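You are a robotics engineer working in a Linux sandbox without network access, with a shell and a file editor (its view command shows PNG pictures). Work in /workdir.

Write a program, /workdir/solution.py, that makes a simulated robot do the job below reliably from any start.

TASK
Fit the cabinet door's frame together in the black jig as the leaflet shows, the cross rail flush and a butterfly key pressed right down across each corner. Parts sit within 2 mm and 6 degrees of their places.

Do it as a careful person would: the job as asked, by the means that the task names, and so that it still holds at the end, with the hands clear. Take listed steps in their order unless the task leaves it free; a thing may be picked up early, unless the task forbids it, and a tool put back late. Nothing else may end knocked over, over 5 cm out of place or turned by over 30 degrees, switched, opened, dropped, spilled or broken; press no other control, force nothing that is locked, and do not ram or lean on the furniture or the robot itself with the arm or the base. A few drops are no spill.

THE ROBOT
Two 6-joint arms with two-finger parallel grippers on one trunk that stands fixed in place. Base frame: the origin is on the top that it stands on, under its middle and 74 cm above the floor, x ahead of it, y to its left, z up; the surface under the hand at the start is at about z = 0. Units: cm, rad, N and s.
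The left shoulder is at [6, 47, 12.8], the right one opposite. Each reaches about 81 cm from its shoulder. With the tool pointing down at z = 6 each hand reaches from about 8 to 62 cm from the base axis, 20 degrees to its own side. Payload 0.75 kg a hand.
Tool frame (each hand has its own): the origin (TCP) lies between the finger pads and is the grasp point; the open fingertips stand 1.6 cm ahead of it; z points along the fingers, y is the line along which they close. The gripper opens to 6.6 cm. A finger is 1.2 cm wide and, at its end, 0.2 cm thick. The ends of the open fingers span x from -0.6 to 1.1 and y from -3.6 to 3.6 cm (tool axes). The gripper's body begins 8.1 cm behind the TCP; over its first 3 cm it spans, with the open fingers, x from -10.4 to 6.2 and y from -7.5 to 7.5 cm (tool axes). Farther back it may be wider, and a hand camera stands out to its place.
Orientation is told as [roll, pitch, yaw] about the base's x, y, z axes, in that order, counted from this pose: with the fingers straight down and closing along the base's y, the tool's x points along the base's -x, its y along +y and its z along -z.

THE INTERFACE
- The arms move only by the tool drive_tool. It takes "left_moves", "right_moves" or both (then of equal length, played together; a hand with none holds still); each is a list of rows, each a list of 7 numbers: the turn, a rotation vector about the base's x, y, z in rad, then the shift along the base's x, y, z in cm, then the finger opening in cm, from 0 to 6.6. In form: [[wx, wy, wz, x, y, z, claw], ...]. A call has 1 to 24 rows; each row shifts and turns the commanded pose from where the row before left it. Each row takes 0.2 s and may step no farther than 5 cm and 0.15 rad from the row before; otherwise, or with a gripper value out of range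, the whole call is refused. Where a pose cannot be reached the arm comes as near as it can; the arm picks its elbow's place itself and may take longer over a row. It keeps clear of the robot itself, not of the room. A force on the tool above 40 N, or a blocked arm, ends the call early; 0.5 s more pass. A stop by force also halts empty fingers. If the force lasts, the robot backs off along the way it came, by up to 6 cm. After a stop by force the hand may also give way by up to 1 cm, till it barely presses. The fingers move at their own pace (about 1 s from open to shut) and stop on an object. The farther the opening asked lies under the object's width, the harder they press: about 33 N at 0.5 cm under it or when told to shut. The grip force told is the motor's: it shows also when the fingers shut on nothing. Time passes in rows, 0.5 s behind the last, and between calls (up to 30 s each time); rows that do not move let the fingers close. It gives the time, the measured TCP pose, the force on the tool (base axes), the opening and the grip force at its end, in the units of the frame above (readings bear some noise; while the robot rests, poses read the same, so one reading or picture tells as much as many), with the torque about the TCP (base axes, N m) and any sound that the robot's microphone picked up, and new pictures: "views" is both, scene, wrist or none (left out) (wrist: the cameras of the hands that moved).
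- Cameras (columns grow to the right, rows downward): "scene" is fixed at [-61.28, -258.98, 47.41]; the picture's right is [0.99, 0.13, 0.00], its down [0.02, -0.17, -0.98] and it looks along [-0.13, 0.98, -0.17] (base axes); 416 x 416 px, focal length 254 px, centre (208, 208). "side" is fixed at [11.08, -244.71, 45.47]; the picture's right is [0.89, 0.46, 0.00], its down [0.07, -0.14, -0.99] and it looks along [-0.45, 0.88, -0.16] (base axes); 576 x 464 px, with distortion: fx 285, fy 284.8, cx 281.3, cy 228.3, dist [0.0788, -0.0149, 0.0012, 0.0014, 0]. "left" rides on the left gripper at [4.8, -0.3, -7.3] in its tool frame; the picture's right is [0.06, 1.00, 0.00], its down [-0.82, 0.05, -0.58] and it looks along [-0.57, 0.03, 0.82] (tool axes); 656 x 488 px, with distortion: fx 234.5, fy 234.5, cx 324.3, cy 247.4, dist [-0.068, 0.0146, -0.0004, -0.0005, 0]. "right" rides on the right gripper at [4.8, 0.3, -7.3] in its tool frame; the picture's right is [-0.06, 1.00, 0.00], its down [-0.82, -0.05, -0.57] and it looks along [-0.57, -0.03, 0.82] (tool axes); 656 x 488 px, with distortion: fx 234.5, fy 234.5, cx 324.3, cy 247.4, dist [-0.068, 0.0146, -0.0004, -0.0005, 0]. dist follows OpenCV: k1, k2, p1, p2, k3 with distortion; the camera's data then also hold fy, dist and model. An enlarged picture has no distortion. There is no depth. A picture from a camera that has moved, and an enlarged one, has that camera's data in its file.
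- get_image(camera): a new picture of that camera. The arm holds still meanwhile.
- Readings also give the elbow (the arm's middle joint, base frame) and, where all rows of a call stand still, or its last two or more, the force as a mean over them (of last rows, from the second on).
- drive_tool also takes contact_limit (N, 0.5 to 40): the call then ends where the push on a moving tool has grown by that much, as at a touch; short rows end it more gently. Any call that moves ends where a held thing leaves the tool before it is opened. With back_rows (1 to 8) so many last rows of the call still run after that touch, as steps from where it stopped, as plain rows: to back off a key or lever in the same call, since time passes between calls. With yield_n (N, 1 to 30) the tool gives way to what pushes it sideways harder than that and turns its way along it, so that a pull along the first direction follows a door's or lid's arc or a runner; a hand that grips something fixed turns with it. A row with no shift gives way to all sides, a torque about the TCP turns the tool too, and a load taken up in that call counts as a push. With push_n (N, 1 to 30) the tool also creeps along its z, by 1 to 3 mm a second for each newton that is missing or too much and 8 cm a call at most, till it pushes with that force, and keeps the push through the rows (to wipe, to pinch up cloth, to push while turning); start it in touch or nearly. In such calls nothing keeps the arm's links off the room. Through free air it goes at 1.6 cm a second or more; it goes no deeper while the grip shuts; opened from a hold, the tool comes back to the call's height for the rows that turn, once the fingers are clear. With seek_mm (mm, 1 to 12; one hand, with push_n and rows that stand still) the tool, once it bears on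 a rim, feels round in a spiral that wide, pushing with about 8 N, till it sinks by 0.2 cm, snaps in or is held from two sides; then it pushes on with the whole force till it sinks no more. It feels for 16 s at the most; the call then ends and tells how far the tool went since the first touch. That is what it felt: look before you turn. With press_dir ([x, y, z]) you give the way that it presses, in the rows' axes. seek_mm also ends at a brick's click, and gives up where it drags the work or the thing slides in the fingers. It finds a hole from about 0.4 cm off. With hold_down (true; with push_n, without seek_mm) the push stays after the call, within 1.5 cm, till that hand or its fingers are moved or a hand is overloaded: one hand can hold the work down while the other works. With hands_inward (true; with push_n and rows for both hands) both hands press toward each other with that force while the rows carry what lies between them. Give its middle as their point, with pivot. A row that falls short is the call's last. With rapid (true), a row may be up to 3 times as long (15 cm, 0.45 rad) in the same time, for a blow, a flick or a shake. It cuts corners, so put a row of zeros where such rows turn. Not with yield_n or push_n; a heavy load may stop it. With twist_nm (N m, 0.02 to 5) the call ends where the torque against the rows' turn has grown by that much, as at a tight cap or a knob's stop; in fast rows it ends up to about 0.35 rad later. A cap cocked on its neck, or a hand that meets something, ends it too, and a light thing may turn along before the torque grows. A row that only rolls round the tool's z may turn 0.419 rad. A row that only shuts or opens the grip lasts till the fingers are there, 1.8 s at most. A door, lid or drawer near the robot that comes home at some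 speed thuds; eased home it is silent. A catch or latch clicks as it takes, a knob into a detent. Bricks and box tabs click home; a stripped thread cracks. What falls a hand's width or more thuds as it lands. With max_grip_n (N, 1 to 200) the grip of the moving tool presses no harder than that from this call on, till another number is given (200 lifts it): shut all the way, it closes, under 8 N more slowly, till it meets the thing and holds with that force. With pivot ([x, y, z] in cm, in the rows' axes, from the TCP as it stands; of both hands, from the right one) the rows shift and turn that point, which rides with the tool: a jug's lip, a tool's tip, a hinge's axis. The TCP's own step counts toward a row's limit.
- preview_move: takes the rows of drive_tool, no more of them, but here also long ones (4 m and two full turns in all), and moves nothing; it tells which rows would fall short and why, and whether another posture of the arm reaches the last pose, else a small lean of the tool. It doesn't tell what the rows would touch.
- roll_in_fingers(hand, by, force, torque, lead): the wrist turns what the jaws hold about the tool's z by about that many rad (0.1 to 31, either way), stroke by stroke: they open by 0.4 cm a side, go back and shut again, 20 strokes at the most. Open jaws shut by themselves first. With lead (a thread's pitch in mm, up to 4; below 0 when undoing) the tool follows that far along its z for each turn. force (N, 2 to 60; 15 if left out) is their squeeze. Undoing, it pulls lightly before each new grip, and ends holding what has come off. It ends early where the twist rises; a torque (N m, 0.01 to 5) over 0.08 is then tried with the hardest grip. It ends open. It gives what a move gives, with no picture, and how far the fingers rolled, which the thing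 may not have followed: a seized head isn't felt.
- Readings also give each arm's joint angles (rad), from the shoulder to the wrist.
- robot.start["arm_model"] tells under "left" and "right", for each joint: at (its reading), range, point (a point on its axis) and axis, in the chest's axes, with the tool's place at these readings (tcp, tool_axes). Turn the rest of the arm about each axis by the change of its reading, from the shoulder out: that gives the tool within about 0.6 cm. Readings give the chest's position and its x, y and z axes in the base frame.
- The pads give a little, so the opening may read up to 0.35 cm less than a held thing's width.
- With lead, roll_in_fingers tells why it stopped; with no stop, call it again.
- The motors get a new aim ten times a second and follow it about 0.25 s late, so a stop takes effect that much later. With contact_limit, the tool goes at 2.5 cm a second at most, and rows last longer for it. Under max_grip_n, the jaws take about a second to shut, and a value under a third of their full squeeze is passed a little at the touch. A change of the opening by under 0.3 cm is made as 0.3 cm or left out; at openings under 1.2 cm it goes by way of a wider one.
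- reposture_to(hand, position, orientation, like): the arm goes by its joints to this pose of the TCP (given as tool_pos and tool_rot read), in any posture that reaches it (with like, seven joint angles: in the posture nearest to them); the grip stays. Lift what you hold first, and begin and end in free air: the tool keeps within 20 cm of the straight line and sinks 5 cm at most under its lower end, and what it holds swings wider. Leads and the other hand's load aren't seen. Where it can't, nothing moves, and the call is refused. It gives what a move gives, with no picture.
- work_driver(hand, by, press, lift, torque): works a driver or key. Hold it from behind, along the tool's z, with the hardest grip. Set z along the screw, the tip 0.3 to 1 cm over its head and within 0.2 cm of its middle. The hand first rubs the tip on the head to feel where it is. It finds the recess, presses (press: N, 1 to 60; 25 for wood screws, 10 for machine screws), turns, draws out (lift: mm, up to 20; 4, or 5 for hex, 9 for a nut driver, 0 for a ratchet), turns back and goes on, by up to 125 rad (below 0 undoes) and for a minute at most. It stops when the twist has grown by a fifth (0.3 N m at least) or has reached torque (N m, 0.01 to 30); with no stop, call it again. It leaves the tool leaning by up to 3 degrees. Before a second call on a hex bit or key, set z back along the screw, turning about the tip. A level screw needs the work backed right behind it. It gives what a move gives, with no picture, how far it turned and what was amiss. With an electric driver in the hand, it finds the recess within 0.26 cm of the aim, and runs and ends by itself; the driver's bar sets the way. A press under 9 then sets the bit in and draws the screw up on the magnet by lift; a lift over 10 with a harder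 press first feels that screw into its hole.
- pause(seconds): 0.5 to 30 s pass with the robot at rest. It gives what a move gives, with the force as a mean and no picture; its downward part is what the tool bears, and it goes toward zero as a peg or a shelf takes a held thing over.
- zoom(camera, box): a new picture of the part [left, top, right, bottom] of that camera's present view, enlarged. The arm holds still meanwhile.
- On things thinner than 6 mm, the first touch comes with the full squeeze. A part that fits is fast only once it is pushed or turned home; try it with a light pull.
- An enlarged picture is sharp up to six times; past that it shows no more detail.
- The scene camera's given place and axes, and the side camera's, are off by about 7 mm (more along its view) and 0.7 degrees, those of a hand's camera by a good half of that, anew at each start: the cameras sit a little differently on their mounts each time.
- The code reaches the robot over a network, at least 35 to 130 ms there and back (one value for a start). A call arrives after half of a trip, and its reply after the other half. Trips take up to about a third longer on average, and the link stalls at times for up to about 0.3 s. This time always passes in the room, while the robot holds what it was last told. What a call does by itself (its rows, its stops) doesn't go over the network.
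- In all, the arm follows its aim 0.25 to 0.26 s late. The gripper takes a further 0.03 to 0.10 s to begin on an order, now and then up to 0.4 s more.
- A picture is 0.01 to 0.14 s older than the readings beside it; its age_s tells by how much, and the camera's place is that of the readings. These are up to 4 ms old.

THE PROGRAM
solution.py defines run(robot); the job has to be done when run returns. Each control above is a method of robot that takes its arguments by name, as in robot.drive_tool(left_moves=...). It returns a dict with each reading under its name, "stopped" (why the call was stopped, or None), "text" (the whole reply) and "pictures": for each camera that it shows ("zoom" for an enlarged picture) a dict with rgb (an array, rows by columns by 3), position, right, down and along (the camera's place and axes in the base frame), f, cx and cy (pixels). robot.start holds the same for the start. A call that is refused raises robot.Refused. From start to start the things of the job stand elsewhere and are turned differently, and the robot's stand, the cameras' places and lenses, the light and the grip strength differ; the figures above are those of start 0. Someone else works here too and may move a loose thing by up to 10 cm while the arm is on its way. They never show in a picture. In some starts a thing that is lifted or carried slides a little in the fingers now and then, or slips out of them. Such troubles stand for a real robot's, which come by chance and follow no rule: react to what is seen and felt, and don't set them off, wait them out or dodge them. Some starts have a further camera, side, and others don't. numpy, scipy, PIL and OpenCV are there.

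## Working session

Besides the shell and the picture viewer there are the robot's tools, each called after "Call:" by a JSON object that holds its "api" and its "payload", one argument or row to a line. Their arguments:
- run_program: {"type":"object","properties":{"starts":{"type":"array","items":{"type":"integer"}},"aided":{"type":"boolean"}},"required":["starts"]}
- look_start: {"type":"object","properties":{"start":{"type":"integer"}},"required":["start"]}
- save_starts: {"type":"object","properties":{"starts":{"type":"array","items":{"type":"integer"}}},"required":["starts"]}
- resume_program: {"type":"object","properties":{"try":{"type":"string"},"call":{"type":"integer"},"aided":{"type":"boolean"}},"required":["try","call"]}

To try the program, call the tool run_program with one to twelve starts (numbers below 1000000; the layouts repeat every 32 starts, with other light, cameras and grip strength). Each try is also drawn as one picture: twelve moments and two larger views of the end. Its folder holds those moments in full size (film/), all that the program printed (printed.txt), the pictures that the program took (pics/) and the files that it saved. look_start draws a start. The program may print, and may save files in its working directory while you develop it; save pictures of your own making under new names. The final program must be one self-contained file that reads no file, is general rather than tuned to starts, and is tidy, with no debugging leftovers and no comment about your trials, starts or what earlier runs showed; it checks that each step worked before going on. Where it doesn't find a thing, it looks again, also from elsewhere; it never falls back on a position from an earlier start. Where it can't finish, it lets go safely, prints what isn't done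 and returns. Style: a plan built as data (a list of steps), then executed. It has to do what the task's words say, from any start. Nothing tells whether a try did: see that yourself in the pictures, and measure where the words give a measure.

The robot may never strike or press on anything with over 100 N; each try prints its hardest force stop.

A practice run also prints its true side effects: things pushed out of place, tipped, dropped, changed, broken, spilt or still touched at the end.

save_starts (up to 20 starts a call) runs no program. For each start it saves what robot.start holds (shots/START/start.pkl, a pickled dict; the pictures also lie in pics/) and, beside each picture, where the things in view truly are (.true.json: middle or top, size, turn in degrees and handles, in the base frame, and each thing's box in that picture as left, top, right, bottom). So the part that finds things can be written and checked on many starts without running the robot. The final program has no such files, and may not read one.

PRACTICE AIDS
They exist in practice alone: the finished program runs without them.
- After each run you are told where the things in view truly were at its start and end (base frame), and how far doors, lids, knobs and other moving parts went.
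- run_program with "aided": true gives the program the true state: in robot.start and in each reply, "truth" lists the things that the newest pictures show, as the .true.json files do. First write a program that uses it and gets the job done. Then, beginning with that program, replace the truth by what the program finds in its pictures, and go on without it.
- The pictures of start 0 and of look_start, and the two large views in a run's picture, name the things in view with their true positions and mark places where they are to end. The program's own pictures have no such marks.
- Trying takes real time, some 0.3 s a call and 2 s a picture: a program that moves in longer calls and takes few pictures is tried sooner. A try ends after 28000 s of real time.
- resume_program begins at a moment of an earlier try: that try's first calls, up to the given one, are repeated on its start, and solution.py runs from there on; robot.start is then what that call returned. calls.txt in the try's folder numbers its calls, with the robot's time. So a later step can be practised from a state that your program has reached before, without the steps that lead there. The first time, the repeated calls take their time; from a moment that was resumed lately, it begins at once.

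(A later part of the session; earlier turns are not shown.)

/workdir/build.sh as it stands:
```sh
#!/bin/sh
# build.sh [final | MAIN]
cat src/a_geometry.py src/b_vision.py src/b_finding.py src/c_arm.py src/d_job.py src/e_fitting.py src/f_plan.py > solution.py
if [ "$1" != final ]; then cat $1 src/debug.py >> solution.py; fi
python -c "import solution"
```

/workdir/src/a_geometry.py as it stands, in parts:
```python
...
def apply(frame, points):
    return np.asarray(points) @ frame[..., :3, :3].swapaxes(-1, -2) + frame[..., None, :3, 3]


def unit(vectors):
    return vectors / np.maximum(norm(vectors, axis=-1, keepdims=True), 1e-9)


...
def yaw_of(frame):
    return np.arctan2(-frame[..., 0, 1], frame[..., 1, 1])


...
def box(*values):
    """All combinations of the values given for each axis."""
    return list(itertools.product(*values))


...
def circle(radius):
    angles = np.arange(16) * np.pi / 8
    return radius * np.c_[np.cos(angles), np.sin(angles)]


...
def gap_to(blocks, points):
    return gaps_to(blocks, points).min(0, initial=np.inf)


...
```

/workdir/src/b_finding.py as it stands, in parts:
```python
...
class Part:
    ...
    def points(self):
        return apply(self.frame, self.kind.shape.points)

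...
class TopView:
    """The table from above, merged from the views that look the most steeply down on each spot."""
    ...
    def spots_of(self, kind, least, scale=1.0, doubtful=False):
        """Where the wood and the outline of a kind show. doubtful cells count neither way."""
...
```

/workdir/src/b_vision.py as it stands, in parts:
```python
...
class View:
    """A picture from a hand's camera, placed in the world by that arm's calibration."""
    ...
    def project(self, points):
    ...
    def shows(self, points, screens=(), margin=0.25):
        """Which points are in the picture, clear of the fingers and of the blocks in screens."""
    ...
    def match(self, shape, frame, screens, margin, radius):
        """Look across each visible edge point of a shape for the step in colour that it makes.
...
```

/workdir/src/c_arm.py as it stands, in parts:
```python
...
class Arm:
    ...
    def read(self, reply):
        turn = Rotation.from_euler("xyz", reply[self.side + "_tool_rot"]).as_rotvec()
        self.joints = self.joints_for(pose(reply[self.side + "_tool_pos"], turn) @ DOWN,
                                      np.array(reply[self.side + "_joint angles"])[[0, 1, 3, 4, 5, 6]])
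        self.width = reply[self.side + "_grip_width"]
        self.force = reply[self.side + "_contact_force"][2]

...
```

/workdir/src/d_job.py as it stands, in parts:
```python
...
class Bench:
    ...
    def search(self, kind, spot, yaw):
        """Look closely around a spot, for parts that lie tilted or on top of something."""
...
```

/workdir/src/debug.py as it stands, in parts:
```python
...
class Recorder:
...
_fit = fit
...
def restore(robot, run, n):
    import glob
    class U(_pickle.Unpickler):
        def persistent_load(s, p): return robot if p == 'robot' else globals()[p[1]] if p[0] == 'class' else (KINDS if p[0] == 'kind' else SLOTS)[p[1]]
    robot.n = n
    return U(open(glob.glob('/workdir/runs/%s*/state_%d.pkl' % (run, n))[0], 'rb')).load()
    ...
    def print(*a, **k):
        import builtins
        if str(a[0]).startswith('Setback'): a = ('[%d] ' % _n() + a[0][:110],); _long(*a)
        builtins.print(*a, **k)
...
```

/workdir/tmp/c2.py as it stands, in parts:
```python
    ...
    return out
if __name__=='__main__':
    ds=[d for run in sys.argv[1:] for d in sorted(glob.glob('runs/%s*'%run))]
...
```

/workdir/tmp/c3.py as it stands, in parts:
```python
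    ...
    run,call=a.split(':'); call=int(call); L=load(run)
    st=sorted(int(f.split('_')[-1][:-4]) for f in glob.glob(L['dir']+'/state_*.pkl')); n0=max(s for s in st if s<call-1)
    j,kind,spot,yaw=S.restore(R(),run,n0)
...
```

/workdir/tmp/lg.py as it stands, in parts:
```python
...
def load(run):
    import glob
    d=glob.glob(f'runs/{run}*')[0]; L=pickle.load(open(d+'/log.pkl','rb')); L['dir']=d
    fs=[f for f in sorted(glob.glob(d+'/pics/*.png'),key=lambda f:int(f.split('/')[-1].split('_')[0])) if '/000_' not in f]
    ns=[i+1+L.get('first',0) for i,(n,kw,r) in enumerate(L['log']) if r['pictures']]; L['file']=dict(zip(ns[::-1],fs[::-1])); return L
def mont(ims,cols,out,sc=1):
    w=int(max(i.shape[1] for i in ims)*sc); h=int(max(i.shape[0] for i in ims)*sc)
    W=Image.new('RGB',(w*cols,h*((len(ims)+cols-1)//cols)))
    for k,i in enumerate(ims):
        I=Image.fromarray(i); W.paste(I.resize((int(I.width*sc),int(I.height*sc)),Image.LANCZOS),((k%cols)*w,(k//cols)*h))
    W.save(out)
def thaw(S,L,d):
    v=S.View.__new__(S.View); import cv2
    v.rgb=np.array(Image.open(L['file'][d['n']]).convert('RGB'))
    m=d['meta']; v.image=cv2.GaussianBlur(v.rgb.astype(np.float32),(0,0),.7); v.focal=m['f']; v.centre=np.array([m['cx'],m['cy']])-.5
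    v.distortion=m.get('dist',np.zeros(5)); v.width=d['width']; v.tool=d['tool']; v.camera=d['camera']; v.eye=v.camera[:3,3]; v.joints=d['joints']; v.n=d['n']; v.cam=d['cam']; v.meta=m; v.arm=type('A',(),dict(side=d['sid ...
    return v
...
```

Call:
{"api": "run_program", "payload": {
  "starts": [3,6,10,12],
  "aided": true
}}

```text
start 3: the program ran to its end; ended at 1419 s after 705 calls; force stops 0; side effects: none; picture: runs/054_start3/film.png
truly, at the start (base frame, cm): long maple rail middle [31.5, 21.5, 0.9], turned 0.0 degrees; long maple rail middle [38.6, 28.5, 0.9], turned 1.0 degrees; short maple side middle [31.4, -23.0, 0.9], turned -1.0 degrees; short maple side middle [19.3, -29.5, 0.9], turned 179.0 degrees; walnut cross rail middle [32.7, 43.0, 0.9], turned 77.0 degrees; walnut butterfly key middle [28.7, -37.3, 1.0], turned -18.0 degrees; walnut butterfly key middle [33.1, -30.7, 1.0], turned 115.0 degrees; walnut butterfly key middle [47.4, -29.9, 1.0], turned -129.0 degrees; cabinet door leaflet middle [57.1, -1.7, 13.3], turned -92.0 degrees; new sanding sleeve middle [26.0, 48.5, 3.8], turned -90.0 degrees
truly, at the end (base frame, cm): long maple rail middle [34.4, 11.0, 3.1], turned -180.0 degrees; long maple rail middle [23.5, -0.1, 2.4], turned -90.0 degrees; short maple side middle [38.5, -3.6, 2.4], turned 90.0 degrees; short maple side middle [19.3, -29.5, 0.9], turned 179.0 degrees; walnut cross rail middle [32.7, 43.0, 0.9], turned 77.0 degrees; walnut butterfly key middle [28.7, -37.3, 1.0], turned -18.0 degrees; walnut butterfly key middle [33.1, -30.7, 1.0], turned 115.0 degrees; walnut butterfly key middle [47.4, -29.9, 1.0], turned -129.0 degrees; spindle knob middle [33.0, 66.0, 18.7], turned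 -90.0 degrees; worn sanding sleeve middle [33.0, 66.0, 12.4], turned -90.0 degrees; new sanding sleeve middle [26.0, 48.5, 3.8], turned -90.0 degrees; maple guide bar middle [24.5, -82.0, 0.9], turned 0.0 degrees; blue scrap tray middle [29.0, 88.5, 1.8], turned -90.0 degrees; sanding machine leaflet middle [57.3, 87.5, 13.3], turned -90.0 degrees
[77] survey llsscbbbb tall 2 cal [8, 6]
UPSET far rail 2
[124] Setback in 'fit the far rail': upset on purpose
[179] survey llsscbbbb tall 2 cal [10, 8]
[179] TURN long rail 2
l8/0 ?l l15/0 ?l ?l s21/9 ?l ?s ?l ?s ?l ?s [394] Setback in 'fit the left side': the left side is not in its place
[445] survey sscbbbb tall 2 cal [20, 20]
[445] Setback in 'fit the far rail': no long rail is to be seen
[496] survey sscbbbb tall 2 cal [24, 20]
[496] Setback in 'fit the far rail': no long rail is to be seen
[547] survey sscbbbb tall 2 cal [28, 20]
[547] Setback in 'fit the far rail': no long rail is to be seen
[599] survey sscbbbb tall 2 cal [32, 20]
[599] Setback in 'fit the far rail': no long rail is to be seen
[650] survey sscbbbb tall 2 cal [36, 20]
[650] Setback in 'fit the far rail': no long rail is to be seen
[701] survey sscbbbb tall 2 cal [40, 20]
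Not done: fit the far rail; fit the left side; fit the right side; fit the cross rail; check the whole frame; take the hands clear
calls 705 real 933 s, cpu 336 s

start 6: the program ran to its end; ended at 1723 s after 981 calls; force stops 0; side effects: none; picture: runs/054_start6/film.png
truly, at the start (base frame, cm): long maple rail middle [36.2, 6.1, 0.9], turned -6.0 degrees; long maple rail middle [35.7, 13.3, 0.9], turned 0.0 degrees; short maple side middle [12.7, -17.7, 0.9], turned 55.0 degrees; short maple side middle [40.6, -53.6, 0.9], turned 75.0 degrees; walnut cross rail middle [46.6, 20.8, 0.9], turned -2.0 degrees; walnut butterfly key middle [31.6, -48.6, 1.0], turned -171.0 degrees; walnut butterfly key middle [27.1, -41.3, 1.0], turned 9.0 degrees; walnut butterfly key middle [43.8, -36.0, 1.0], turned 108.0 degrees; walnut butterfly key middle [50.4, -39.5, 1.0], turned -163.0 degrees; new sanding sleeve middle [31.0, 33.5, 3.8], turned -90.0 degrees; cabinet door leaflet middle [62.4, -15.0, 13.3], turned -90.0 degrees
truly, at the end (base frame, cm): long maple rail middle [28.5, -15.1, 2.4], turned -90.0 degrees; long maple rail middle [43.5, -15.1, 2.4], turned 90.0 degrees; short maple side middle [36.0, -26.0, 2.4], turned 0.0 degrees; short maple side middle [36.0, -4.0, 2.4], turned -180.0 degrees; walnut cross rail middle [36.0, -15.1, 2.4], turned 0.0 degrees; walnut butterfly key middle [31.6, -48.6, 1.0], turned -171.0 degrees; walnut butterfly key middle [43.8, -36.0, 1.0], turned 108.0 degrees; walnut butterfly key middle [50.4, -39.5, 1.0], turned -163.0 degrees; worn sanding sleeve middle [38.0, 51.0, 12.4], turned -90.0 degrees; blue scrap tray middle [34.0, 73.5, 1.8], turned -90.0 degrees; maple guide bar middle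 [29.5, -97.0, 0.9], turned 0.0 degrees; new sanding sleeve middle [31.0, 33.5, 3.8], turned -90.0 degrees; sanding machine leaflet middle [62.4, 72.5, 13.3], turned -90.0 degrees
[74] survey llsscbbbb tall 2 cal [6, 6]
UPSET far rail 2
[125] Setback in 'fit the far rail': upset on purpose
[178] survey llsscbbbb tall 2 cal [6, 10]
[178] TURN long rail 2
[240] Setback in 'fit the far rail': the long rail is no longer where it was
[284] survey llsscbbbb tall 2 cal [8, 10]
l9/0 l12/0 l8/0 l12/0 s11/0 UPSET right side 2
[533] Setback in 'fit the right side': upset on purpose
[582] survey scbbbb tall 2 cal [8, 18]
[582] TURN short side 2
s9/0 s17/1 UPSET cross rail 2
[775] Setback in 'fit the cross rail': upset on purpose
[824] survey cbbbb tall 2 cal [8, 22]
[824] TURN cross rail 2
c9/0 c15/3 The frame is fitted together.
calls 981 real 964 s, cpu 226 s

start 10: the program ran to its end; ended at 1888 s after 1040 calls; force stops 0; side effects: none; picture: runs/054_start10/film.png
truly, at the start (base frame, cm): long maple rail middle [35.4, 19.6, 0.9], turned -5.0 degrees; long maple rail middle [50.1, 28.2, 0.9], turned 2.0 degrees; short maple side middle [25.4, -25.6, 0.9], turned 128.0 degrees; short maple side middle [50.9, -36.4, 0.9], turned -55.0 degrees; walnut cross rail middle [49.5, 43.2, 0.9], turned 138.0 degrees; walnut butterfly key middle [30.6, -38.6, 1.0], turned -128.0 degrees; walnut butterfly key middle [23.6, -47.7, 1.0], turned -16.0 degrees; walnut butterfly key middle [46.7, -23.4, 1.0], turned -60.0 degrees; cabinet door leaflet middle [61.4, 0.2, 13.3], turned -92.0 degrees
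truly, at the end (base frame, cm): long maple rail middle [43.5, 0.0, 2.4], turned 90.0 degrees; long maple rail middle [28.5, 0.1, 2.4], turned -90.0 degrees; short maple side middle [36.0, 11.0, 2.4], turned 180.0 degrees; short maple side middle [35.9, -11.0, 2.4], turned 0.0 degrees; walnut cross rail middle [36.0, -0.9, 3.3], turned 175.0 degrees; walnut butterfly key middle [23.6, -47.7, 1.0], turned -16.0 degrees; spindle knob middle [38.0, 66.0, 18.7], turned -90.0 degrees; clamping washer middle [38.0, 66.0, 17.0], turned -90.0 degrees; worn sanding sleeve middle [38.0, 66.0, 12.4], turned -90.0 degrees; new sanding sleeve middle [31.0, 48.5, 3.8], turned -90.0 degrees; maple guide bar middle [29.5, -82.0, 0.9], turned 0.0 degrees; blue scrap tray middle [34.0, 88.5, 1.8], turned -90.0 degrees
[72] survey llsscbbbb tall 2 cal [6, 6]
UPSET far rail 2
[119] Setback in 'fit the far rail': upset on purpose
[168] survey llsscbbbb tall 2 cal [6, 8]
[168] TURN long rail 2
l10/0 l9/0 s11/0 s19/3 UPSET right side 2
[442] Setback in 'fit the right side': upset on purpose
[488] survey scbbbb tall 2 cal [15, 8]
[488] TURN short side 2
s24/3 UPSET cross rail 1
[651] Setback in 'fit the cross rail': upset on purpose
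[701] survey cbbbb tall 2 cal [15, 14]
[701] TURN cross rail -1
c17/9 [799] Setback in 'fit the cross rail': the cross rail has not stayed in
[846] survey cbbbb tall 2 cal [15, 16]
[846] Setback in 'fit the cross rail': no hand can take the cross rail to its place
[895] survey cbbbb tall 2 cal [15, 18]
[899] Setback in 'fit the cross rail': the cross rail is no longer where it was
[945] survey cbbbb tall 2 cal [15, 20]
[945] Setback in 'fit the cross rail': no hand can take the cross rail to its place
[992] survey cbbbb tall 2 cal [15, 22]
[992] Setback in 'fit the cross rail': no hand can take the cross rail to its place
[1036] survey cbbbb tall 2 cal [15, 22]
Not done: fit the cross rail; check the whole frame; take the hands clear
calls 1040 real 1125 s, cpu 306 s

start 12: the program ran to its end; ended at 1373 s after 785 calls; force stops 0; side effects: none; picture: runs/054_start12/film.png
truly, at the start (base frame, cm): long maple rail middle [17.7, 20.4, 0.9], turned -1.0 degrees; long maple rail middle [18.9, 26.4, 0.9], turned -1.0 degrees; short maple side middle [46.3, -32.4, 0.9], turned -69.0 degrees; short maple side middle [21.1, -20.9, 0.9], turned -6.0 degrees; walnut cross rail middle [31.4, 38.7, 0.9], turned 23.0 degrees; walnut butterfly key middle [22.5, -37.5, 1.0], turned 92.0 degrees; walnut butterfly key middle [29.6, -47.4, 1.0], turned -82.0 degrees; cabinet door leaflet middle [51.6, 1.1, 13.3], turned -88.0 degrees
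truly, at the end (base frame, cm): long maple rail middle [18.5, 0.0, 2.4], turned -90.0 degrees; long maple rail middle [33.5, 0.0, 2.4], turned 90.0 degrees; short maple side middle [26.0, -11.0, 2.4], turned 0.0 degrees; short maple side middle [25.9, 11.0, 2.4], turned -180.0 degrees; walnut cross rail middle [26.0, 0.0, 2.4], turned 0.0 degrees; walnut butterfly key middle [29.6, -47.4, 1.0], turned -82.0 degrees; spindle knob middle [28.0, 66.0, 18.7], turned -90.0 degrees; clamping washer middle [28.0, 66.0, 17.0], turned -90.0 degrees; worn sanding sleeve middle [28.0, 66.0, 12.4], turned -90.0 degrees; new sanding sleeve middle [21.0, 48.5, 3.8], turned -90.0 degrees; maple guide bar middle [19.5, -82.0, 0.9], turned 0.0 degrees; blue scrap tray middle [24.0, 88.5, 1.8], turned -90.0 degrees; sanding machine leaflet middle [52.3, 87.5, 13.3], turned -90.0 degrees
[71] survey llsscbbbb tall 2 cal [6, 6]
UPSET far rail 2
[75] Setback in 'fit the far rail': the long rail is no longer where it was
[116] survey llsscbbbb tall 2 cal [6, 6]
l11/0 l10/1 s6/0 s13/1 UPSET right side 2
[323] Setback in 'fit the right side': upset on purpose
[369] survey scbbbb tall 2 cal [14, 6]
[369] TURN short side 2
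s13/0 UPSET cross rail 1
[522] Setback in 'fit the cross rail': upset on purpose
[571] survey cbbbb tall 2 cal [14, 12]
[571] TURN cross rail -1
c22/9 [677] Setback in 'fit the cross rail': the cross rail has not stayed in
[725] survey cbbbb tall 2 cal [18, 12]
c12/0 The frame is fitted together.
calls 785 real 796 s, cpu 177 s
```

```bash
cd /workdir && grep -v checkpoint runs/054_start3/long.txt | sed -n '1,48p' | cut -c1-200
```

```text
  [77] entered cross rail C0.15/588 C0.15/588 C0.14/588 0.15 0.03 0.10 -0.06 0.01 -0.00 False
  [77] search cross rail 0 0 0 cpu 17 -1.3 -18.6 1.4 t0.67
[77] survey llsscbbbb tall 2 cal [8, 6]
UPSET far rail 2
[77] far rail left span 4.0 cost 0.4 lean 0.15 spot 1.3 
  [79] locate R1.00/307 -0.31 0.06 -0.05 -0.00
  [85] locate R1.00/286 0.01 -0.02 -0.02 -0.00
  [93] load w 3.93 R1.00/221 R1.00/221 R1.00/221 R1.00/221 0.071 -0.037 0.020 0.001 -0.002 0.002
  [96] load w 3.93 R0.97/222 R0.96/222 R0.96/222 R0.74/222 0.014 -0.001 -0.002 -0.007 0.003 0.002
  [99] locate R0.84/230 -0.24 0.09 -0.16 -0.01
  [101] locate R0.85/220 -0.03 0.08 0.04 -0.00
  [108] load w 3.93 R0.13/156 R0.86/153 R0.86/155 R0.88/155 0.079 0.154 0.059 0.009 -0.003 -0.001
[124] Setback in 'fit the far rail': upset on purpose
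  [172] entered long rail R0.23/637 R0.22/650 R0.27/671 0.03 0.10 0.68 0.11 -0.01 0.00 False
  [172] entered long rail R0.15/801 R0.16/815 R0.22/851 -0.03 -0.03 0.99 -0.01 -0.01 -0.01 False
  [172] search long rail -14 -8 4 cpu 22 -16.3 -10.4 0.3 t3.09 | 3.9 -23.2 -1.5 t0.01
  [179] entered short side S0.25/513 S0.23/461 S0.23/462 0.03 0.05 0.52 0.03 0.04 0.00 False
  [179] entered short side S0.22/428 S0.23/450 S0.23/483 -0.08 0.27 1.50 0.02 -0.02 0.01 False
  [179] search short side 0 0 0 cpu 15 3.9 21.5 -1.4 t0.02 | -11.9 -29.4 -1.4 t0.00
[179] survey llsscbbbb tall 2 cal [10, 8]
[179] TURN long rail 2
  handover left cost 4.7 | lean -0.45 spot 1.3 | lean -0.45 spot -3.0 -2 1 29
  [182] locate R0.93/224 -0.02 0.05 0.02 -0.00
  [187] locate R0.93/227 -0.00 0.05 0.03 0.00
  [195] load w 3.93 R0.83/162 R0.84/161 R0.83/162 R0.61/134 0.001 -0.005 -0.077 0.043 0.007 0.003
  [199] load w 3.93 R0.91/160 R0.91/160 R0.91/157 R0.84/161 -0.073 -0.017 0.016 -0.018 0.006 0.002
  [201] locate R0.83/209 0.23 0.05 0.06 -0.01
  [203] locate R0.95/204 0.08 0.04 0.19 0.01
  [210] load w 3.93 R0.88/164 R0.91/162 R0.80/167 R0.26/161 0.016 -0.093 -0.076 -0.001 0.003 0.001
  [235] entered long rail R0.21/571 R0.21/629 R0.24/656 -0.07 -0.20 1.10 0.00 -0.01 -0.03 False
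  [235] entered long rail R0.21/665 R0.23/666 R0.27/745 0.01 -0.09 1.14 0.01 -0.01 -0.01 False
  [235] search long rail -17 -10 -1 cpu 19 -16.7 -9.7 -1.5 t0.02 | 3.9 -23.2 -1.5 t0.01
[235] far rail right span 4.0 cost 0.4 lean 0.15 spot -1.3 
  [238] locate R0.78/226 0.09 0.01 0.13 0.00
  [244] locate R0.74/216 0.16 0.00 -0.05 -0.00
  [254] load w 3.89 R0.80/182 R0.79/182 R0.79/182 R0.80/182 -0.055 -0.024 -0.072 0.002 0.016 0.005
  [258] load w 3.89 R0.27/190 R0.63/184 R0.63/184 R0.27/191 0.031 0.007 0.034 -0.001 -0.078 -0.003
  [258] gauge J0.94/52 -0.038 0.024 0.016 0.000 0.000 -0.002
  [268] settle True n 8 wig 0 -0.4,-0.5,16.8(0) -1.5,0.4,13.4(0) 0.3,0.3,13.3(0) 1.5,-0.6,11.9(1) -1.4,0.4,8.3(1) -0.1,-0.4,6.1(2) -0.2,-1.3,3.8(2) -0.2,-1.3,1.4(3) -0 -6 -2 F 0 1 4
  [275] confirm far rail False R0.59/721 R0.59/721 R0.37/729 -0.17 -0.05 0.00 -0.019 0.005 -0.006
  [279] confirm far rail True R0.61/825 R0.62/813 R0.37/820 -0.12 -0.05 -0.00 -0.019 -0.001 -0.003
[279] near rail right span 4.0 cost 0.5 lean 0.00 spot -1.3 
  [281] locate R0.99/245 -0.00 -0.04 0.10 0.00
  [287] locate R0.99/240 -0.01 0.01 0.01 -0.00
  [295] load w 3.93 R0.70/218 R1.00/214 R1.00/214 R0.70/220 -0.138 0.005 -0.337 -0.002 0.026 -0.006
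  [298] load w 3.93 R0.89/214 R0.90/214 R0.90/214 R0.64/217 0.005 -0.012 0.001 -0.003 0.000 0.000
  [298] gauge J0.82/51 0.008 -0.005 0.055 -0.002 -0.002 0.000
  [315] settle True n 15 wig 0 0.9,-0.4,11.2(-2) 0.3,-0.1,11.2(-1) -1.3,0.3,10.9(-1) -1.0,0.4,9.3(-0) -0.3,0.6,6.8(1) 0.2,0.6,3.0(-1) 0.3,0.8,0.5(1) 0.2,0.8,0.4(4) 6 2 0 F 2 3 8
```

```bash
cd /workdir && grep -v checkpoint runs/054_start10/long.txt | sed -n '/UPSET cross/,$p' | cut -c1-230; echo; grep -v checkpoint runs/054_start12/long.txt | sed -n '/TURN cross/,$p' | cut -c1-230
```

```text
UPSET cross rail 1
[599] cross rail left span 2.6 cost 0.5 lean 0.15 spot 0.0 
  [602] locate C0.95/266 -0.07 0.00 0.08 0.00
  [608] locate C0.96/257 0.01 0.04 0.03 -0.00
  [618] load w 2.49 C0.95/171 C0.95/171 C0.95/171 C0.70/163 0.017 -0.092 -0.085 -0.017 -0.007 0.002
  [622] load w 2.49 C0.81/172 C0.80/172 C0.85/171 C0.59/164 0.017 -0.045 -0.011 -0.025 -0.004 -0.001
  [624] locate C0.77/294 -0.05 -0.03 0.16 -0.01
  [626] locate C0.87/294 0.09 0.01 -0.04 0.01
  [633] load w 1.69 C0.89/188 C0.87/188 C0.88/189 C0.50/218 -0.112 0.003 0.023 0.017 -0.000 -0.004
[651] Setback in 'fit the cross rail': upset on purpose
  [701] entered cross rail C0.38/254 C0.39/283 C0.40/265 -0.08 0.06 0.69 -0.09 -0.02 0.00 False
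  [701] search cross rail -19 -17 4 cpu 14 -21.5 -18.7 0.0 t1.74
[701] survey cbbbb tall 2 cal [15, 14]
[701] TURN cross rail -1
  handover right cost 0.5 | lean -0.15 spot 3.0 | lean 0.00 spot 0.0 -10 -0 20
  [703] locate C0.85/294 -0.06 0.05 0.06 0.00
  [709] locate C0.88/294 0.01 -0.01 -0.09 0.00
  [717] load w 1.67 C0.85/187 C0.86/187 C0.70/192 C0.75/182 -0.020 -0.054 -0.019 -0.001 0.008 0.002
  [720] load w 1.67 C0.80/183 C0.77/185 C0.81/183 C0.72/177 0.041 -0.067 -0.003 0.019 0.001 -0.012
  [722] locate C0.87/294 -0.00 0.20 0.01 0.00
  [724] locate C0.81/270 0.02 0.01 0.02 0.01
  [731] load w 2.49 C0.91/171 C0.91/171 C0.92/171 C0.64/174 0.135 0.034 -0.036 -0.006 -0.004 -0.004
  [756] entered cross rail C0.00/0 C1.00/4 C0.00/13 -0.04 0.01 0.45 0.00 -0.06 -0.00 False
  [756] search cross rail -22 20 -1 cpu 15 -21.8 19.7 -1.7 t0.03
[756] cross rail left span 2.6 cost 0.5 lean 0.15 spot 0.0 
  [759] locate C0.96/294 0.12 0.06 0.13 0.00
  [765] locate C0.87/272 -0.11 0.03 -0.05 -0.00
  [774] load w 2.49 C0.91/170 C0.95/169 C0.92/171 C0.84/165 0.167 0.086 0.229 0.003 -0.003 -0.001
  [776] load w 2.49 C0.79/170 C0.91/172 C0.92/172 C0.79/169 0.003 -0.019 -0.100 0.005 -0.021 0.008
  [776] gauge J0.86/94 R1.00/110 R1.00/6 -0.027 0.017 0.039 0.000 0.000 -0.003
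  [795] settle True n 17 wig 9 1.7,-4.3,8.4*(6) 1.8,-6.2,8.4*(8) 1.9,-6.5,8.3*(9) 1.7,-7.1,8.3*(10) 2.6,-9.0,7.7*(9) 2.8,-8.8,7.5*(11) 2.6,-7.8,7.2*(9) 3.6,-8.3,6.6*(9) -29 -36 -71 F -4 7 11
  [799] entered cross rail C0.45/258 C0.51/256 C0.53/255 -0.16 -0.10 0.64 -0.09 -0.01 -0.01 False
[799] Setback in 'fit the cross rail': the cross rail has not stayed in
  [846] entered cross rail C0.58/495 C0.40/588 C0.32/588 -0.29 -0.08 0.21 -0.03 0.08 -0.00 False
  [846] search cross rail 0 -1 1 cpu 18 0.0 -0.9 0.9 t0.07
[846] survey cbbbb tall 2 cal [15, 16]
[846] Setback in 'fit the cross rail': no hand can take the cross rail to its place
  [895] entered cross rail C0.64/488 C0.45/588 C0.39/588 -0.15 0.08 -0.08 -0.03 0.11 0.01 True
  [895] search cross rail 0 -1 1 cpu 21 -0.2 0.1 -0.1 t0.11
[895] survey cbbbb tall 2 cal [15, 18]
[895] cross rail left span 2.6 cost 1.3 lean 0.30 spot 0.0 
[899] Setback in 'fit the cross rail': the cross rail is no longer where it was
  [945] entered cross rail C0.59/496 C0.43/588 C0.32/588 -0.33 -0.02 0.11 -0.03 0.08 -0.00 False
  [945] search cross rail 0 0 0 cpu 20 0.0 -1.0 0.9 t0.07
[945] survey cbbbb tall 2 cal [15, 20]
[945] Setback in 'fit the cross rail': no hand can take the cross rail to its place
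  [992] entered cross rail C0.59/495 C0.43/588 C0.31/588 -0.30 -0.01 0.13 -0.03 0.09 0.01 False
  [992] search cross rail 0 0 0 cpu 20 0.0 -0.9 0.9 t0.07
[992] survey cbbbb tall 2 cal [15, 22]
[992] Setback in 'fit the cross rail': no hand can take the cross rail to its place
[1036] survey cbbbb tall 2 cal [15, 22]

[571] TURN cross rail -1
  handover right cost 0.4 | lean 0.15 spot 0.0 | lean -0.00 spot 3.0 0 -1 20
  [574] locate C0.77/280 -0.07 0.06 -0.34 0.00
  [580] locate C0.82/268 0.08 -0.03 0.36 0.00
  [588] load w 1.68 C0.71/171 C0.91/174 C0.92/174 C0.70/174 0.081 -0.016 -0.067 0.007 0.005 0.052
  [592] load w 1.68 C0.89/174 C0.86/174 C0.87/174 C0.59/161 0.041 0.004 -0.012 -0.008 -0.001 0.005
  [595] locate C0.77/294 0.13 -0.07 0.22 -0.00
  [597] locate C0.82/294 0.03 0.00 0.07 -0.00
  [603] load w 2.5 C0.70/223 C0.79/223 C0.65/224 C0.44/236 -0.209 0.017 -0.090 0.002 0.003 -0.003
  [629] entered cross rail C0.27/217 C0.26/281 C0.28/278 0.23 0.05 1.39 0.03 -0.04 -0.02 False
  [629] search cross rail -11 20 -1 cpu 17 -10.7 20.2 -1.6 t0.01
[629] cross rail left span 2.6 cost 0.0 lean 0.00 spot 0.0 
  [632] locate C0.97/286 0.09 -0.09 0.06 0.00
  [638] locate C0.82/265 -0.07 0.00 0.00 -0.00
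  [647] load w 2.5 C0.94/190 C0.93/190 C0.93/190 C0.77/189 -0.222 -0.062 0.063 0.002 -0.023 -0.002
  [649] load w 2.5 C0.86/190 C0.92/190 C0.92/190 C0.61/189 -0.062 0.000 -0.021 0.002 -0.002 -0.000
  [649] gauge J0.87/76 R0.94/93 R1.00/6 -0.080 -0.131 0.059 0.000 0.000 0.013
  [673] settle True n 22 wig 9 -3.5,4.9,8.2(5) -3.4,5.2,8.2*(6) -3.5,5.2,8.2*(7) -3.5,5.2,8.0*(7) -3.6,5.0,7.8*(9) -3.7,5.8,7.7*(10) -3.9,6.2,7.6*(10) -4.3,6.4,6.9*(9) 21 42 -51 F 4 -4 10
  [677] entered cross rail C0.41/242 C0.28/266 C0.30/264 -0.08 0.03 -0.51 0.05 0.10 -0.03 False
[677] Setback in 'fit the cross rail': the cross rail has not stayed in
  [725] entered cross rail C0.69/588 C0.69/588 C0.32/588 0.31 -0.09 0.12 0.07 -0.01 -0.02 True
  [725] search cross rail -1 0 1 cpu 18 0.3 -0.1 0.1 t0.07
[725] survey cbbbb tall 2 cal [18, 12]
[725] cross rail right span 2.6 cost 1.0 lean 0.00 spot 0.0 
  [729] locate C0.79/294 -0.31 0.63 0.70 -0.03
  [734] locate C0.75/266 -0.07 0.02 0.01 0.00
  [743] load w 2.5 C0.54/184 C0.85/184 C0.90/185 C0.79/184 -0.006 0.072 0.005 -0.002 -0.015 0.017
  [746] load w 2.5 C0.85/185 C0.85/185 C0.85/185 C0.69/180 0.014 0.001 0.000 0.000 -0.004 -0.001
  [746] gauge J0.84/89 R1.00/3 R1.00/86 0.026 0.114 -0.005 0.000 0.000 0.002
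  [760] settle True n 12 wig 0 -0.6,-1.3,18.6(-1) 0.5,-0.3,15.6(-0) -0.3,0.0,12.7(1) -0.1,-0.3,9.1(-1) 0.1,-0.3,7.8(0) 0.1,-0.0,5.4(0) 0.0,-0.4,4.3(2) 0.3,0.1,0.9(2) 1 7 1 F 2 7 4
  [764] entered cross rail C0.81/242 C0.81/242 C0.82/252 -0.03 -0.29 0.09 -0.16 0.01 -0.00 True
  [780] confirm cross rail True C0.81/588 C0.80/588 C0.43/692 -0.13 0.07 -0.02 -0.000 -0.002 -0.001
  [784] confirm cross rail True C0.79/588 C0.79/588 C0.47/692 -0.12 0.10 0.02 0.007 -0.003 -0.002
```

```bash
cd /workdir && cat > tmp/s3.py <<'EOF'
import sys; sys.path[:0]=['tmp']
from lg import *; import solution as S
L=load(sys.argv[1])
for n in L['notes']:
    if n[1]!='JIG' and tuple(n[4])==(1,1,0.1,0.01,0.01,0.1) and n[3][0]['n']<int(sys.argv[2]): print(n[1],n[3][0]['n'],n[2][:2,3].round(1),n[7][:3,3].round(1),'%.2f'%S.yaw_of(n[7]),'%.2f'%n[8],n[9])
EOF
python tmp/s3.py 054_start3 80; grep -v checkpoint runs/054_start3/long.txt | grep -E "search (cross)|survey" | cut -c1-150; ls tmp/*.py | tr '\n' ' '
```

```text
RAIL 31 [ 7.8 28.4] [ 7.9 28.4 -1.4] 0.01 1.00 319
RAIL 29 [ 0.6 21.4] [ 0.7 21.6 -1.4] 0.00 1.00 319
RAIL 31 [10.4 28.4] [10.1 28.4 -1.4] 0.01 0.66 319
RAIL 31 [ 5.2 28.4] [ 5.7 28.4 -1.4] 0.01 0.64 319
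RAIL 29 [-2.  21.6] [-1.4 21.6 -1.4] -0.00 0.63 319
RAIL 29 [ 3.2 21.4] [ 3.  21.6 -1.5] 3.14 0.52 319
RAIL 61 [-13.2 -29.4] [-13.2 -29.4  -1.4] 3.12 0.47 319
RAIL 61 [ -3.2 -23. ] [ -3.3 -23.   -1.4] -0.01 0.46 319
SIDE 61 [-12.  -29.4] [-12.  -29.4  -1.4] 3.12 0.99 230
SIDE 63 [  0.2 -23. ] [  0.1 -23.2  -1.4] -0.02 0.98 230
SIDE 31 [ 4.4 28.4] [ 4.4 28.4 -1.5] 0.01 0.81 230
SIDE 31 [11.2 28.4] [11.5 28.5 -1.4] 0.01 0.81 230
SIDE 25 [-2.8 21.6] [-2.9 21.5 -1.5] -0.00 0.79 230
SIDE 25 [ 4.  21.4] [ 4.1 21.5 -1.5] -0.00 0.76 203
SIDE 61 [ -9.4 -29.6] [ -9.8 -29.4  -1.4] 3.12 0.64 230
SIDE 63 [  2.8 -23.2] [  2.2 -23.2  -1.4] -0.02 0.62 230
CROSS 31 [ 2. 43.] [ 2.  43.1 -1.5] 1.33 0.61 294
CROSS 67 [ 16.2 -53.6] [ 16.  -53.9  -1.5] -0.00 0.38 294
CROSS 69 [ -3.4 -53.4] [ -3.6 -53.7  -1.5] -0.01 0.47 294
CROSS 31 [ 1.4 40.4] [ 1.3 40.3 -1.4] 1.33 0.53 294
CROSS 69 [ 11.2 -53.4] [ 10.8 -53.8  -1.5] -0.01 0.38 294
CROSS 67 [ 18.8 -53.6] [ 18.7 -53.9  -1.5] -0.01 0.36 294
CROSS 31 [ 2.8 45.4] [ 2.8 45.8 -1.5] 1.30 0.45 294
CROSS 69 [  8.6 -53.4] [  8.1 -53.8  -1.5] -0.01 0.42 294
KEY 65 [ 16.  -30.2] [ 15.9 -30.2  -1.5] 0.90 0.84 70
KEY 63 [ -2.6 -37.4] [ -2.7 -37.5  -1.5] 2.85 0.87 70
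KEY 63 [  1.8 -30.6] [  1.7 -30.8  -1.5] 2.01 1.00 70
KEY 59 [-21.4 -18.2] [-21.6 -18.1  -1.5] 0.53 0.88 113
KEY 71 [-12.8 -53.8] [-12.9 -53.1  -1.5] 0.11 0.45 122
KEY 71 [-16.  -53.8] [-16.4 -54.   -1.5] -0.06 0.30 97
KEY 69 [-10.2 -53.6] [-10.6 -53.3  -1.5] -0.02 0.28 68
KEY 55 [39.2 -4.8] [38.8 -4.5 -1.5] 1.65 0.40 122
  [77] search cross rail 0 0 0 cpu 17 -1.3 -18.6 1.4 t0.67
[77] survey llsscbbbb tall 2 cal [8, 6]
[179] survey llsscbbbb tall 2 cal [10, 8]
[445] survey sscbbbb tall 2 cal [20, 20]
[496] survey sscbbbb tall 2 cal [24, 20]
[547] survey sscbbbb tall 2 cal [28, 20]
[599] survey sscbbbb tall 2 cal [32, 20]
[650] survey sscbbbb tall 2 cal [36, 20]
[701] survey sscbbbb tall 2 cal [40, 20]
tmp/ba.py tmp/ba2.py tmp/c1.py tmp/c2.py tmp/c3.py tmp/c4.py tmp/cal.py tmp/cal2.py tmp/cl.py tmp/e.py tmp/e1.py tmp/e2.py tmp/e3.py tmp/e47.py tmp/e48.py tmp/e49.py tmp/e50.py tmp/e51.py tmp/e52.py tmp/ed.py tmp/f1.py tmp/f2.py tmp/fg.py tmp/fr.py tmp/fr2.py tmp/h1.py tmp/jl.py tmp/jl2.py tmp/jl3.py tmp/k1.py tmp/lg.py tmp/main.py tmp/main0.py tmp/mkupset.py tmp/mont.py tmp/mv.py tmp/ov.py tmp/p1.py tmp/p2.py tmp/p3.py tmp/pv.py tmp/pv2.py tmp/r1.py tmp/r2.py tmp/rect.py tmp/replay.py tmp/s1.py tmp/s2.py tmp/s3.py tmp/so.py tmp/sum.py tmp/t1.py tmp/t2.py tmp/t3.py tmp/t4.py tmp/t5.py tmp/t6.py tmp/t7.py tmp/t8.py tmp/t9.py tmp/tr.py tmp/tv.py tmp/tv2.py tmp/v1.py tmp/z1.py tmp/z2.py tmp/z3.py tmp/z4.py tmp/z5.py tmp/z6.py 
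```

```bash
cd /workdir && cat > tmp/z7.py <<'EOF'
"""z7.py RUN call shape: enlarged crop of fits"""
import sys; sys.path[:0]=['tmp']
from lg import *; import solution as S, cv2
L=load(sys.argv[1]); ims=[]
for call in sys.argv[3:]:
    n=max((n for n in L['notes'] if n[1]==sys.argv[2] and n[3][0]['n']==int(call)),key=lambda n:n[8])
    v=thaw(S,L,n[3][0]); sh=getattr(S,n[1]).shape
    p,a,f,s,px=v.match(sh,n[7],n[6],0.25,n[5][-1]); U=v.project(S.apply(n[7],p)); lo=np.maximum(U.min(0)-15,0).astype(int); hi=(U.max(0)+15).astype(int)
    k=700/max(hi-lo); im=cv2.resize(v.rgb[lo[1]:hi[1],lo[0]:hi[0]],None,fx=k,fy=k,interpolation=cv2.INTER_CUBIC); ims.append(im.copy())
    for u,ff,ss,pp in zip(U,f,s,px):
        col=(255,0,0) if ss<=.05 else (0,255,0) if abs(ff)<1.3*np.hypot(.5*pp,.2*n[5][-1]) else (255,255,0)
        cv2.circle(im,tuple(((u-lo+.5)*k).astype(int)),2,col,-1)
    ims.append(im); print(n[8],np.percentile(s,[10,25,50,75]))
mont(ims,len(ims),'tmp/a.png')
EOF
python tmp/z7.py 054_start3 CROSS 31
```

```text
0.6054421768707483 [0.174 0.277 0.337 0.396]
```

View /workdir/tmp/a.png

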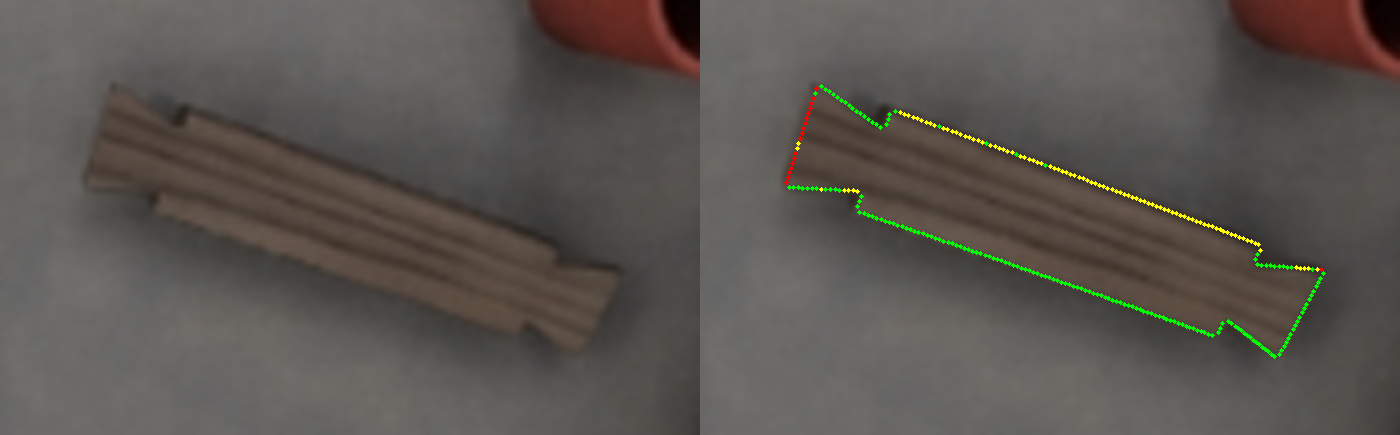

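```bash
cd /workdir && cat tmp/replay.py | head -40; cat > tmp/s4.py <<'EOF'
"""score distributions from long.txt"""
import re,glob,sys,numpy as np
from collections import defaultdict
D=defaultdict(list)
for f in sorted(glob.glob('runs/*/long.txt')):
    r=f.split('/')[1]
    if int(r[:3])<int(sys.argv[1]) or r in('054_start3',): continue
    for l in open(f):
        m=re.search(r'\[(\d+)\] locate (\w)([\d.]+)/',l)
        if m: D['locate',m[2]].append((float(m[3]),r,m[1]))
        m=re.search(r'\[(\d+)\] confirm .* (True|False) (\w)([\d.]+)/\d+ \w([\d.]+)/',l)
        if m: D['confirm',m[3],m[2]].append((max(float(m[4]),float(m[5])),r,m[1]))
        m=re.search(r'\[(\d+)\] load w [\d.]+ (.*)',l)
        if m: s=re.findall(r'([A-Z])([\d.]+)/',m[2]); D['load',s[0][0]].append((max(float(x[1]) for x in s),r,m[1]))
for k,v in sorted(D.items()):
    v.sort(); print(k,len(v),np.percentile([x[0] for x in v],[0,1,5,25,50]).round(2),[(a,b[:3]+'_'+b[9:],c) for a,b,c in v[:4]])
EOF
python tmp/s4.py 44
```

```text
"""replay.py RUN: feed a logged run's replies to the program, to catch crashes"""
import sys,os; sys.path[:0]=['tmp']
from lg import *; import solution as S
L=load(sys.argv[1]); st=dict(L['start']); st['pictures']=pickle.load(open('shots/%d/start.pkl'%(int(L['dir'].split('start')[1])%32),'rb'))['pictures']
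files={k:os.path.abspath(v) for k,v in L['file'].items()}
class R:
    start=st; i=-1
    class Refused(Exception): pass
    def __getattr__(s,name):
        def call(**kw):
            log=L['log']
            if name in('get_image','zoom'):
                s.i=next((j for j in range(s.i+1,len(log)) if log[j][0]==name),None)
                if s.i is None: print('END OF LOG'); os._exit(0)
                r=dict(log[s.i][2]); r['pictures']={c:dict(p,rgb=np.array(Image.open(files[s.i+1]).convert('RGB'))) for c,p in r['pictures'].items()}
                if name=='get_image' and kw['camera'] not in r['pictures']: print('OUT OF STEP at',s.i); sys.stdout.flush(); os._exit(0)
                return r
            if s.i+1<len(log) and log[s.i+1][0] not in('get_image','zoom'): s.i+=1
            return next(log[j][2] for j in range(s.i,-1,-1) if log[j][0] not in('get_image','zoom'))
        return call
os.makedirs('tmp/replay',exist_ok=True); os.chdir('tmp/replay'); os.system('rm -f *'); S.run(R())
('confirm', 'C', 'False') 25 [0.6  0.65 0.79 0.81 0.85] [(0.6, '051_27', '839'), (0.79, '048_24', '475'), (0.8, '048_24', '401'), (0.8, '048_24', '624')]
('confirm', 'C', 'True') 88 [0.61 0.64 0.72 0.78 0.8 ] [(0.61, '051_27', '835'), (0.65, '051_27', '843'), (0.69, '051_27', '362'), (0.71, '048_22', '531')]
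('confirm', 'K', 'True') 239 [0.68 0.7  0.75 0.81 0.85] [(0.68, '047_19', '514'), (0.69, '047_16', '385'), (0.69, '048_22', '421'), (0.72, '047_7', '543')]
('confirm', 'R', 'False') 1 [0.83 0.83 0.83 0.83 0.83] [(0.83, '048_22', '303')]
('confirm', 'R', 'True') 180 [0.78 0.79 0.81 0.86 0.89] [(0.78, '048_25', '687'), (0.79, '046_13', '628'), (0.79, '047_7', '687'), (0.79, '051_27', '835')]
('confirm', 'S', 'False') 1 [0.59 0.59 0.59 0.59 0.59] [(0.59, '046_7', '618')]
('confirm', 'S', 'True') 180 [0.68 0.71 0.77 0.81 0.87] [(0.68, '047_7', '687'), (0.69, '046_7', '321'), (0.71, '047_7', '315'), (0.73, '051_27', '661')]
('load', 'C') 96 [0.69 0.7  0.78 0.86 0.89] [(0.69, '054_6', '842'), (0.7, '053_27', '317'), (0.73, '054_6', '758'), (0.74, '051_27', '319')]
('load', 'K') 235 [0.7  0.72 0.78 0.85 0.91] [(0.7, '046_9', '459'), (0.71, '047_17', '755'), (0.71, '051_27', '618'), (0.74, '047_18', '313')]
('load', 'R') 132 [0.74 0.77 0.82 0.9  0.95] [(0.74, '051_31', '91'), (0.77, '048_20', '252'), (0.78, '047_7', '92'), (0.78, '048_24', '185')]
('load', 'S') 155 [0.67 0.71 0.75 0.88 0.94] [(0.67, '048_21', '300'), (0.7, '047_17', '359'), (0.71, '048_23', '269'), (0.71, '051_31', '169')]
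('locate', 'C') 110 [0.67 0.68 0.75 0.8  0.86] [(0.67, '054_6', '735'), (0.68, '051_30', '296'), (0.68, '053_27', '359'), (0.7, '050_24', '456')]
('locate', 'K') 240 [0.66 0.76 0.87 0.94 0.97] [(0.66, '051_31', '581'), (0.71, '046_13', '430'), (0.74, '047_17', '846'), (0.8, '046_2', '562')]
('locate', 'R') 138 [0.8  0.87 0.93 1.   1.  ] [(0.8, '054_6', '101'), (0.84, '054_10', '190'), (0.91, '054_10', '192'), (0.91, '054_10', '97')]
('locate', 'S') 165 [0.87 0.89 0.94 1.   1.  ] [(0.87, '054_10', '418'), (0.88, '054_6', '609'), (0.9, '054_6', '607'), (0.91, '054_10', '416')]
```

```bash
cd /workdir && cat > tmp/sv.py <<'EOF'
"""offline first surveys"""
import sys,glob,itertools; sys.path[:0]=['tmp']
from lg import *; import solution as S
from multiprocessing import Pool
class R: pass
NAMES={'long maple rail':S.RAIL,'short maple side':S.SIDE,'walnut cross rail':S.CROSS,'walnut butterfly key':S.KEY}
def first_survey(run):
    L=load(run); st=sorted(int(f.split('_')[-1][:-4]) for f in glob.glob(L['dir']+'/state_*.pkl'))
    j=S.restore(R(),run,st[0]); j=j[0] if isinstance(j,tuple) else j
    cal={n[3][0]['n'] for n in L['notes'] if n[1]=='JIG'}; views=[]; tr={}
    for i,(name,kw,r) in enumerate(L['log'][:st[0]]):
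        if name=='get_image' and i+1 not in cal and i+1>min(cal):
            arm=j.arms[kw['camera']=='right']; arm.read(L['log'][i-1][2])
            views.append(S.View(arm,dict(r['pictures'][kw['camera']],rgb=np.array(Image.open(L['file'][i+1]).convert('RGB'))))); views[-1].n=i+1
            t=r.get('truth') or []
            for x in (t['things'] if isinstance(t,dict) else t):
                if x['name'] in NAMES: tr[tuple(x['centre'])]=NAMES[x['name']]
    o=j.arms[0].origin; c=S.apply(o,S.box((-4,70),(-78,60),[0]))
    return j,S.TopView(views,c.min(0),c.max(0)),[(k,S.apply(o,p)[0]) for p,k in tr.items()]
def one(run):
    try: j,top,tr=first_survey(run)
    except Exception as e: print(run,'skip',repr(e)[:60]); return []
    out=[]; barred=[S.OVER_JIG,*j.fixed]
    for kind in S.KINDS:
        spots=(s for s in top.spots_of(kind,0.3) if S.gap_to(barred,s[1][:3,3]+S.UP)>0)
        for score,frame in itertools.islice(spots,8):
            pts=S.Part(kind,frame).points[::5]
            vs=sorted(top.views,key=lambda v:-(v.shows(pts)*S.unit(v.eye-pts)[:,2]**2).sum())[:3]
            fs=[S._fit(kind.shape,frame,[v],(1,1,0.1,0.01,0.01,0.1),(0.8,0.5,0.3,0.2)) for v in vs]
            d=min([S.norm(p[:2]-fs[0].frame[:2,3]) for k,p in tr if k is kind],default=99)
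            near=min([S.norm(p[:2]-fs[0].frame[:2,3]) for k,p in tr],default=99)
            out.append((kind.name,run,'true' if d<1.2 else 'part' if near<7 else 'false',round(float(score),2),[round(float(f.score),2) for f in fs],[round(f.count/len(kind.shape.points),2) for f in fs],frame[:2,3].round().tolist()))
    return out
if __name__=='__main__':
    runs=[d[5:] for d in sorted(glob.glob('runs/*')) if int(d[5:8])>=int(sys.argv[1]) and glob.glob(d+'/log.pkl') and 'survey' in open(d+'/printed.txt').read()[:60] and load(d[5:]).get('first',0)==0]
    print(len(runs)); pickle.dump(sum(Pool(2).map(one,runs),[]),open('tmp/sv.pkl','wb'))
EOF
./build.sh; time python tmp/sv.py 40 2>&1 | tail; cat > tmp/sv2.py <<'EOF'
import pickle,numpy as np
R=pickle.load(open('tmp/sv.pkl','rb'))
for k in ('long rail','short side','cross rail','butterfly key'):
    T=[r for r in R if r[0]==k and r[2]=='true']; F=[r for r in R if r[0]==k and r[2]=='false']
    print(k,len(T),len(F))
    for nm,f in (('tmpl',lambda r:r[3]),('s1',lambda r:r[4][0]),('max2',lambda r:max(r[4][:2])),('max3',lambda r:max(r[4])),('p1',lambda r:r[3]*r[4][0]),('p2',lambda r:r[3]*max(r[4][:2])),('p3',lambda r:r[3]*max(r[4]))):
        print('  ',nm,'true',np.round(sorted(map(f,T))[:6],2),'false',np.round(sorted(map(f,F))[-5:],2))
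EOF
python tmp/sv2.py
```

```text
38
long rail 75 5
   tmpl true [0.56 0.57 0.6  0.76 0.77 0.8 ] false [0.52 0.53 0.53 0.54 0.57]
   s1 true [0.54 0.58 0.66 0.9  0.92 0.96] false [0.37 0.44 0.44 0.45 0.45]
   max2 true [0.58 0.64 0.72 0.95 0.96 0.97] false [0.37 0.44 0.44 0.45 0.45]
   max3 true [0.62 0.72 0.75 0.95 0.96 0.97] false [0.37 0.44 0.44 0.45 0.45]
   p1 true [0.3  0.35 0.38 0.73 0.73 0.77] false [0.2  0.23 0.23 0.24 0.26]
   p2 true [0.35 0.36 0.41 0.75 0.77 0.77] false [0.2  0.23 0.23 0.24 0.26]
   p3 true [0.37 0.4  0.43 0.76 0.77 0.77] false [0.2  0.23 0.23 0.24 0.26]
short side 67 0
   tmpl true [0.6  0.61 0.61 0.63 0.63 0.63] false []
   s1 true [0.52 0.53 0.53 0.64 0.64 0.65] false []
   max2 true [0.52 0.53 0.53 0.64 0.64 0.66] false []
   max3 true [0.6  0.61 0.62 0.64 0.66 0.69] false []
   p1 true [0.32 0.33 0.34 0.39 0.4  0.4 ] false []
   p2 true [0.32 0.33 0.34 0.4  0.4  0.4 ] false []
   p3 true [0.37 0.38 0.4  0.4  0.41 0.42] false []
cross rail 38 204
   tmpl true [0.63 0.65 0.68 0.72 0.74 0.74] false [0.69 0.69 0.71 0.72 0.72]
   s1 true [0.57 0.61 0.61 0.68 0.71 0.74] false [0.69 0.71 0.72 0.73 0.75]
   max2 true [0.61 0.62 0.84 0.88 0.88 0.89] false [0.8  0.81 0.81 0.82 0.83]
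   max3 true [0.61 0.67 0.91 0.92 0.93 0.94] false [0.81 0.81 0.81 0.82 0.83]
   p1 true [0.36 0.4  0.51 0.57 0.57 0.59] false [0.38 0.39 0.39 0.46 0.49]
   p2 true [0.39 0.4  0.63 0.63 0.69 0.7 ] false [0.52 0.53 0.53 0.55 0.55]
   p3 true [0.4  0.42 0.63 0.68 0.71 0.72] false [0.53 0.53 0.54 0.55 0.55]
butterfly key 107 135
   tmpl true [0.58 0.64 0.66 0.67 0.67 0.69] false [0.68 0.69 0.69 0.71 0.72]
   s1 true [0.76 0.8  0.81 0.83 0.83 0.83] false [0.59 0.59 0.59 0.6  0.63]
   max2 true [0.86 0.86 0.86 0.87 0.87 0.87] false [0.62 0.63 0.63 0.64 0.65]
   max3 true [0.86 0.87 0.88 0.89 0.89 0.89] false [0.65 0.66 0.67 0.71 0.76]
   p1 true [0.56 0.57 0.58 0.58 0.58 0.6 ] false [0.35 0.35 0.35 0.36 0.38]
   p2 true [0.57 0.58 0.58 0.63 0.64 0.64] false [0.39 0.4  0.4  0.41 0.45]
   p3 true [0.57 0.58 0.61 0.63 0.64 0.65] false [0.41 0.41 0.45 0.48 0.52]
real	3m6.136s
user	5m44.270s
sys	0m7.500s
```

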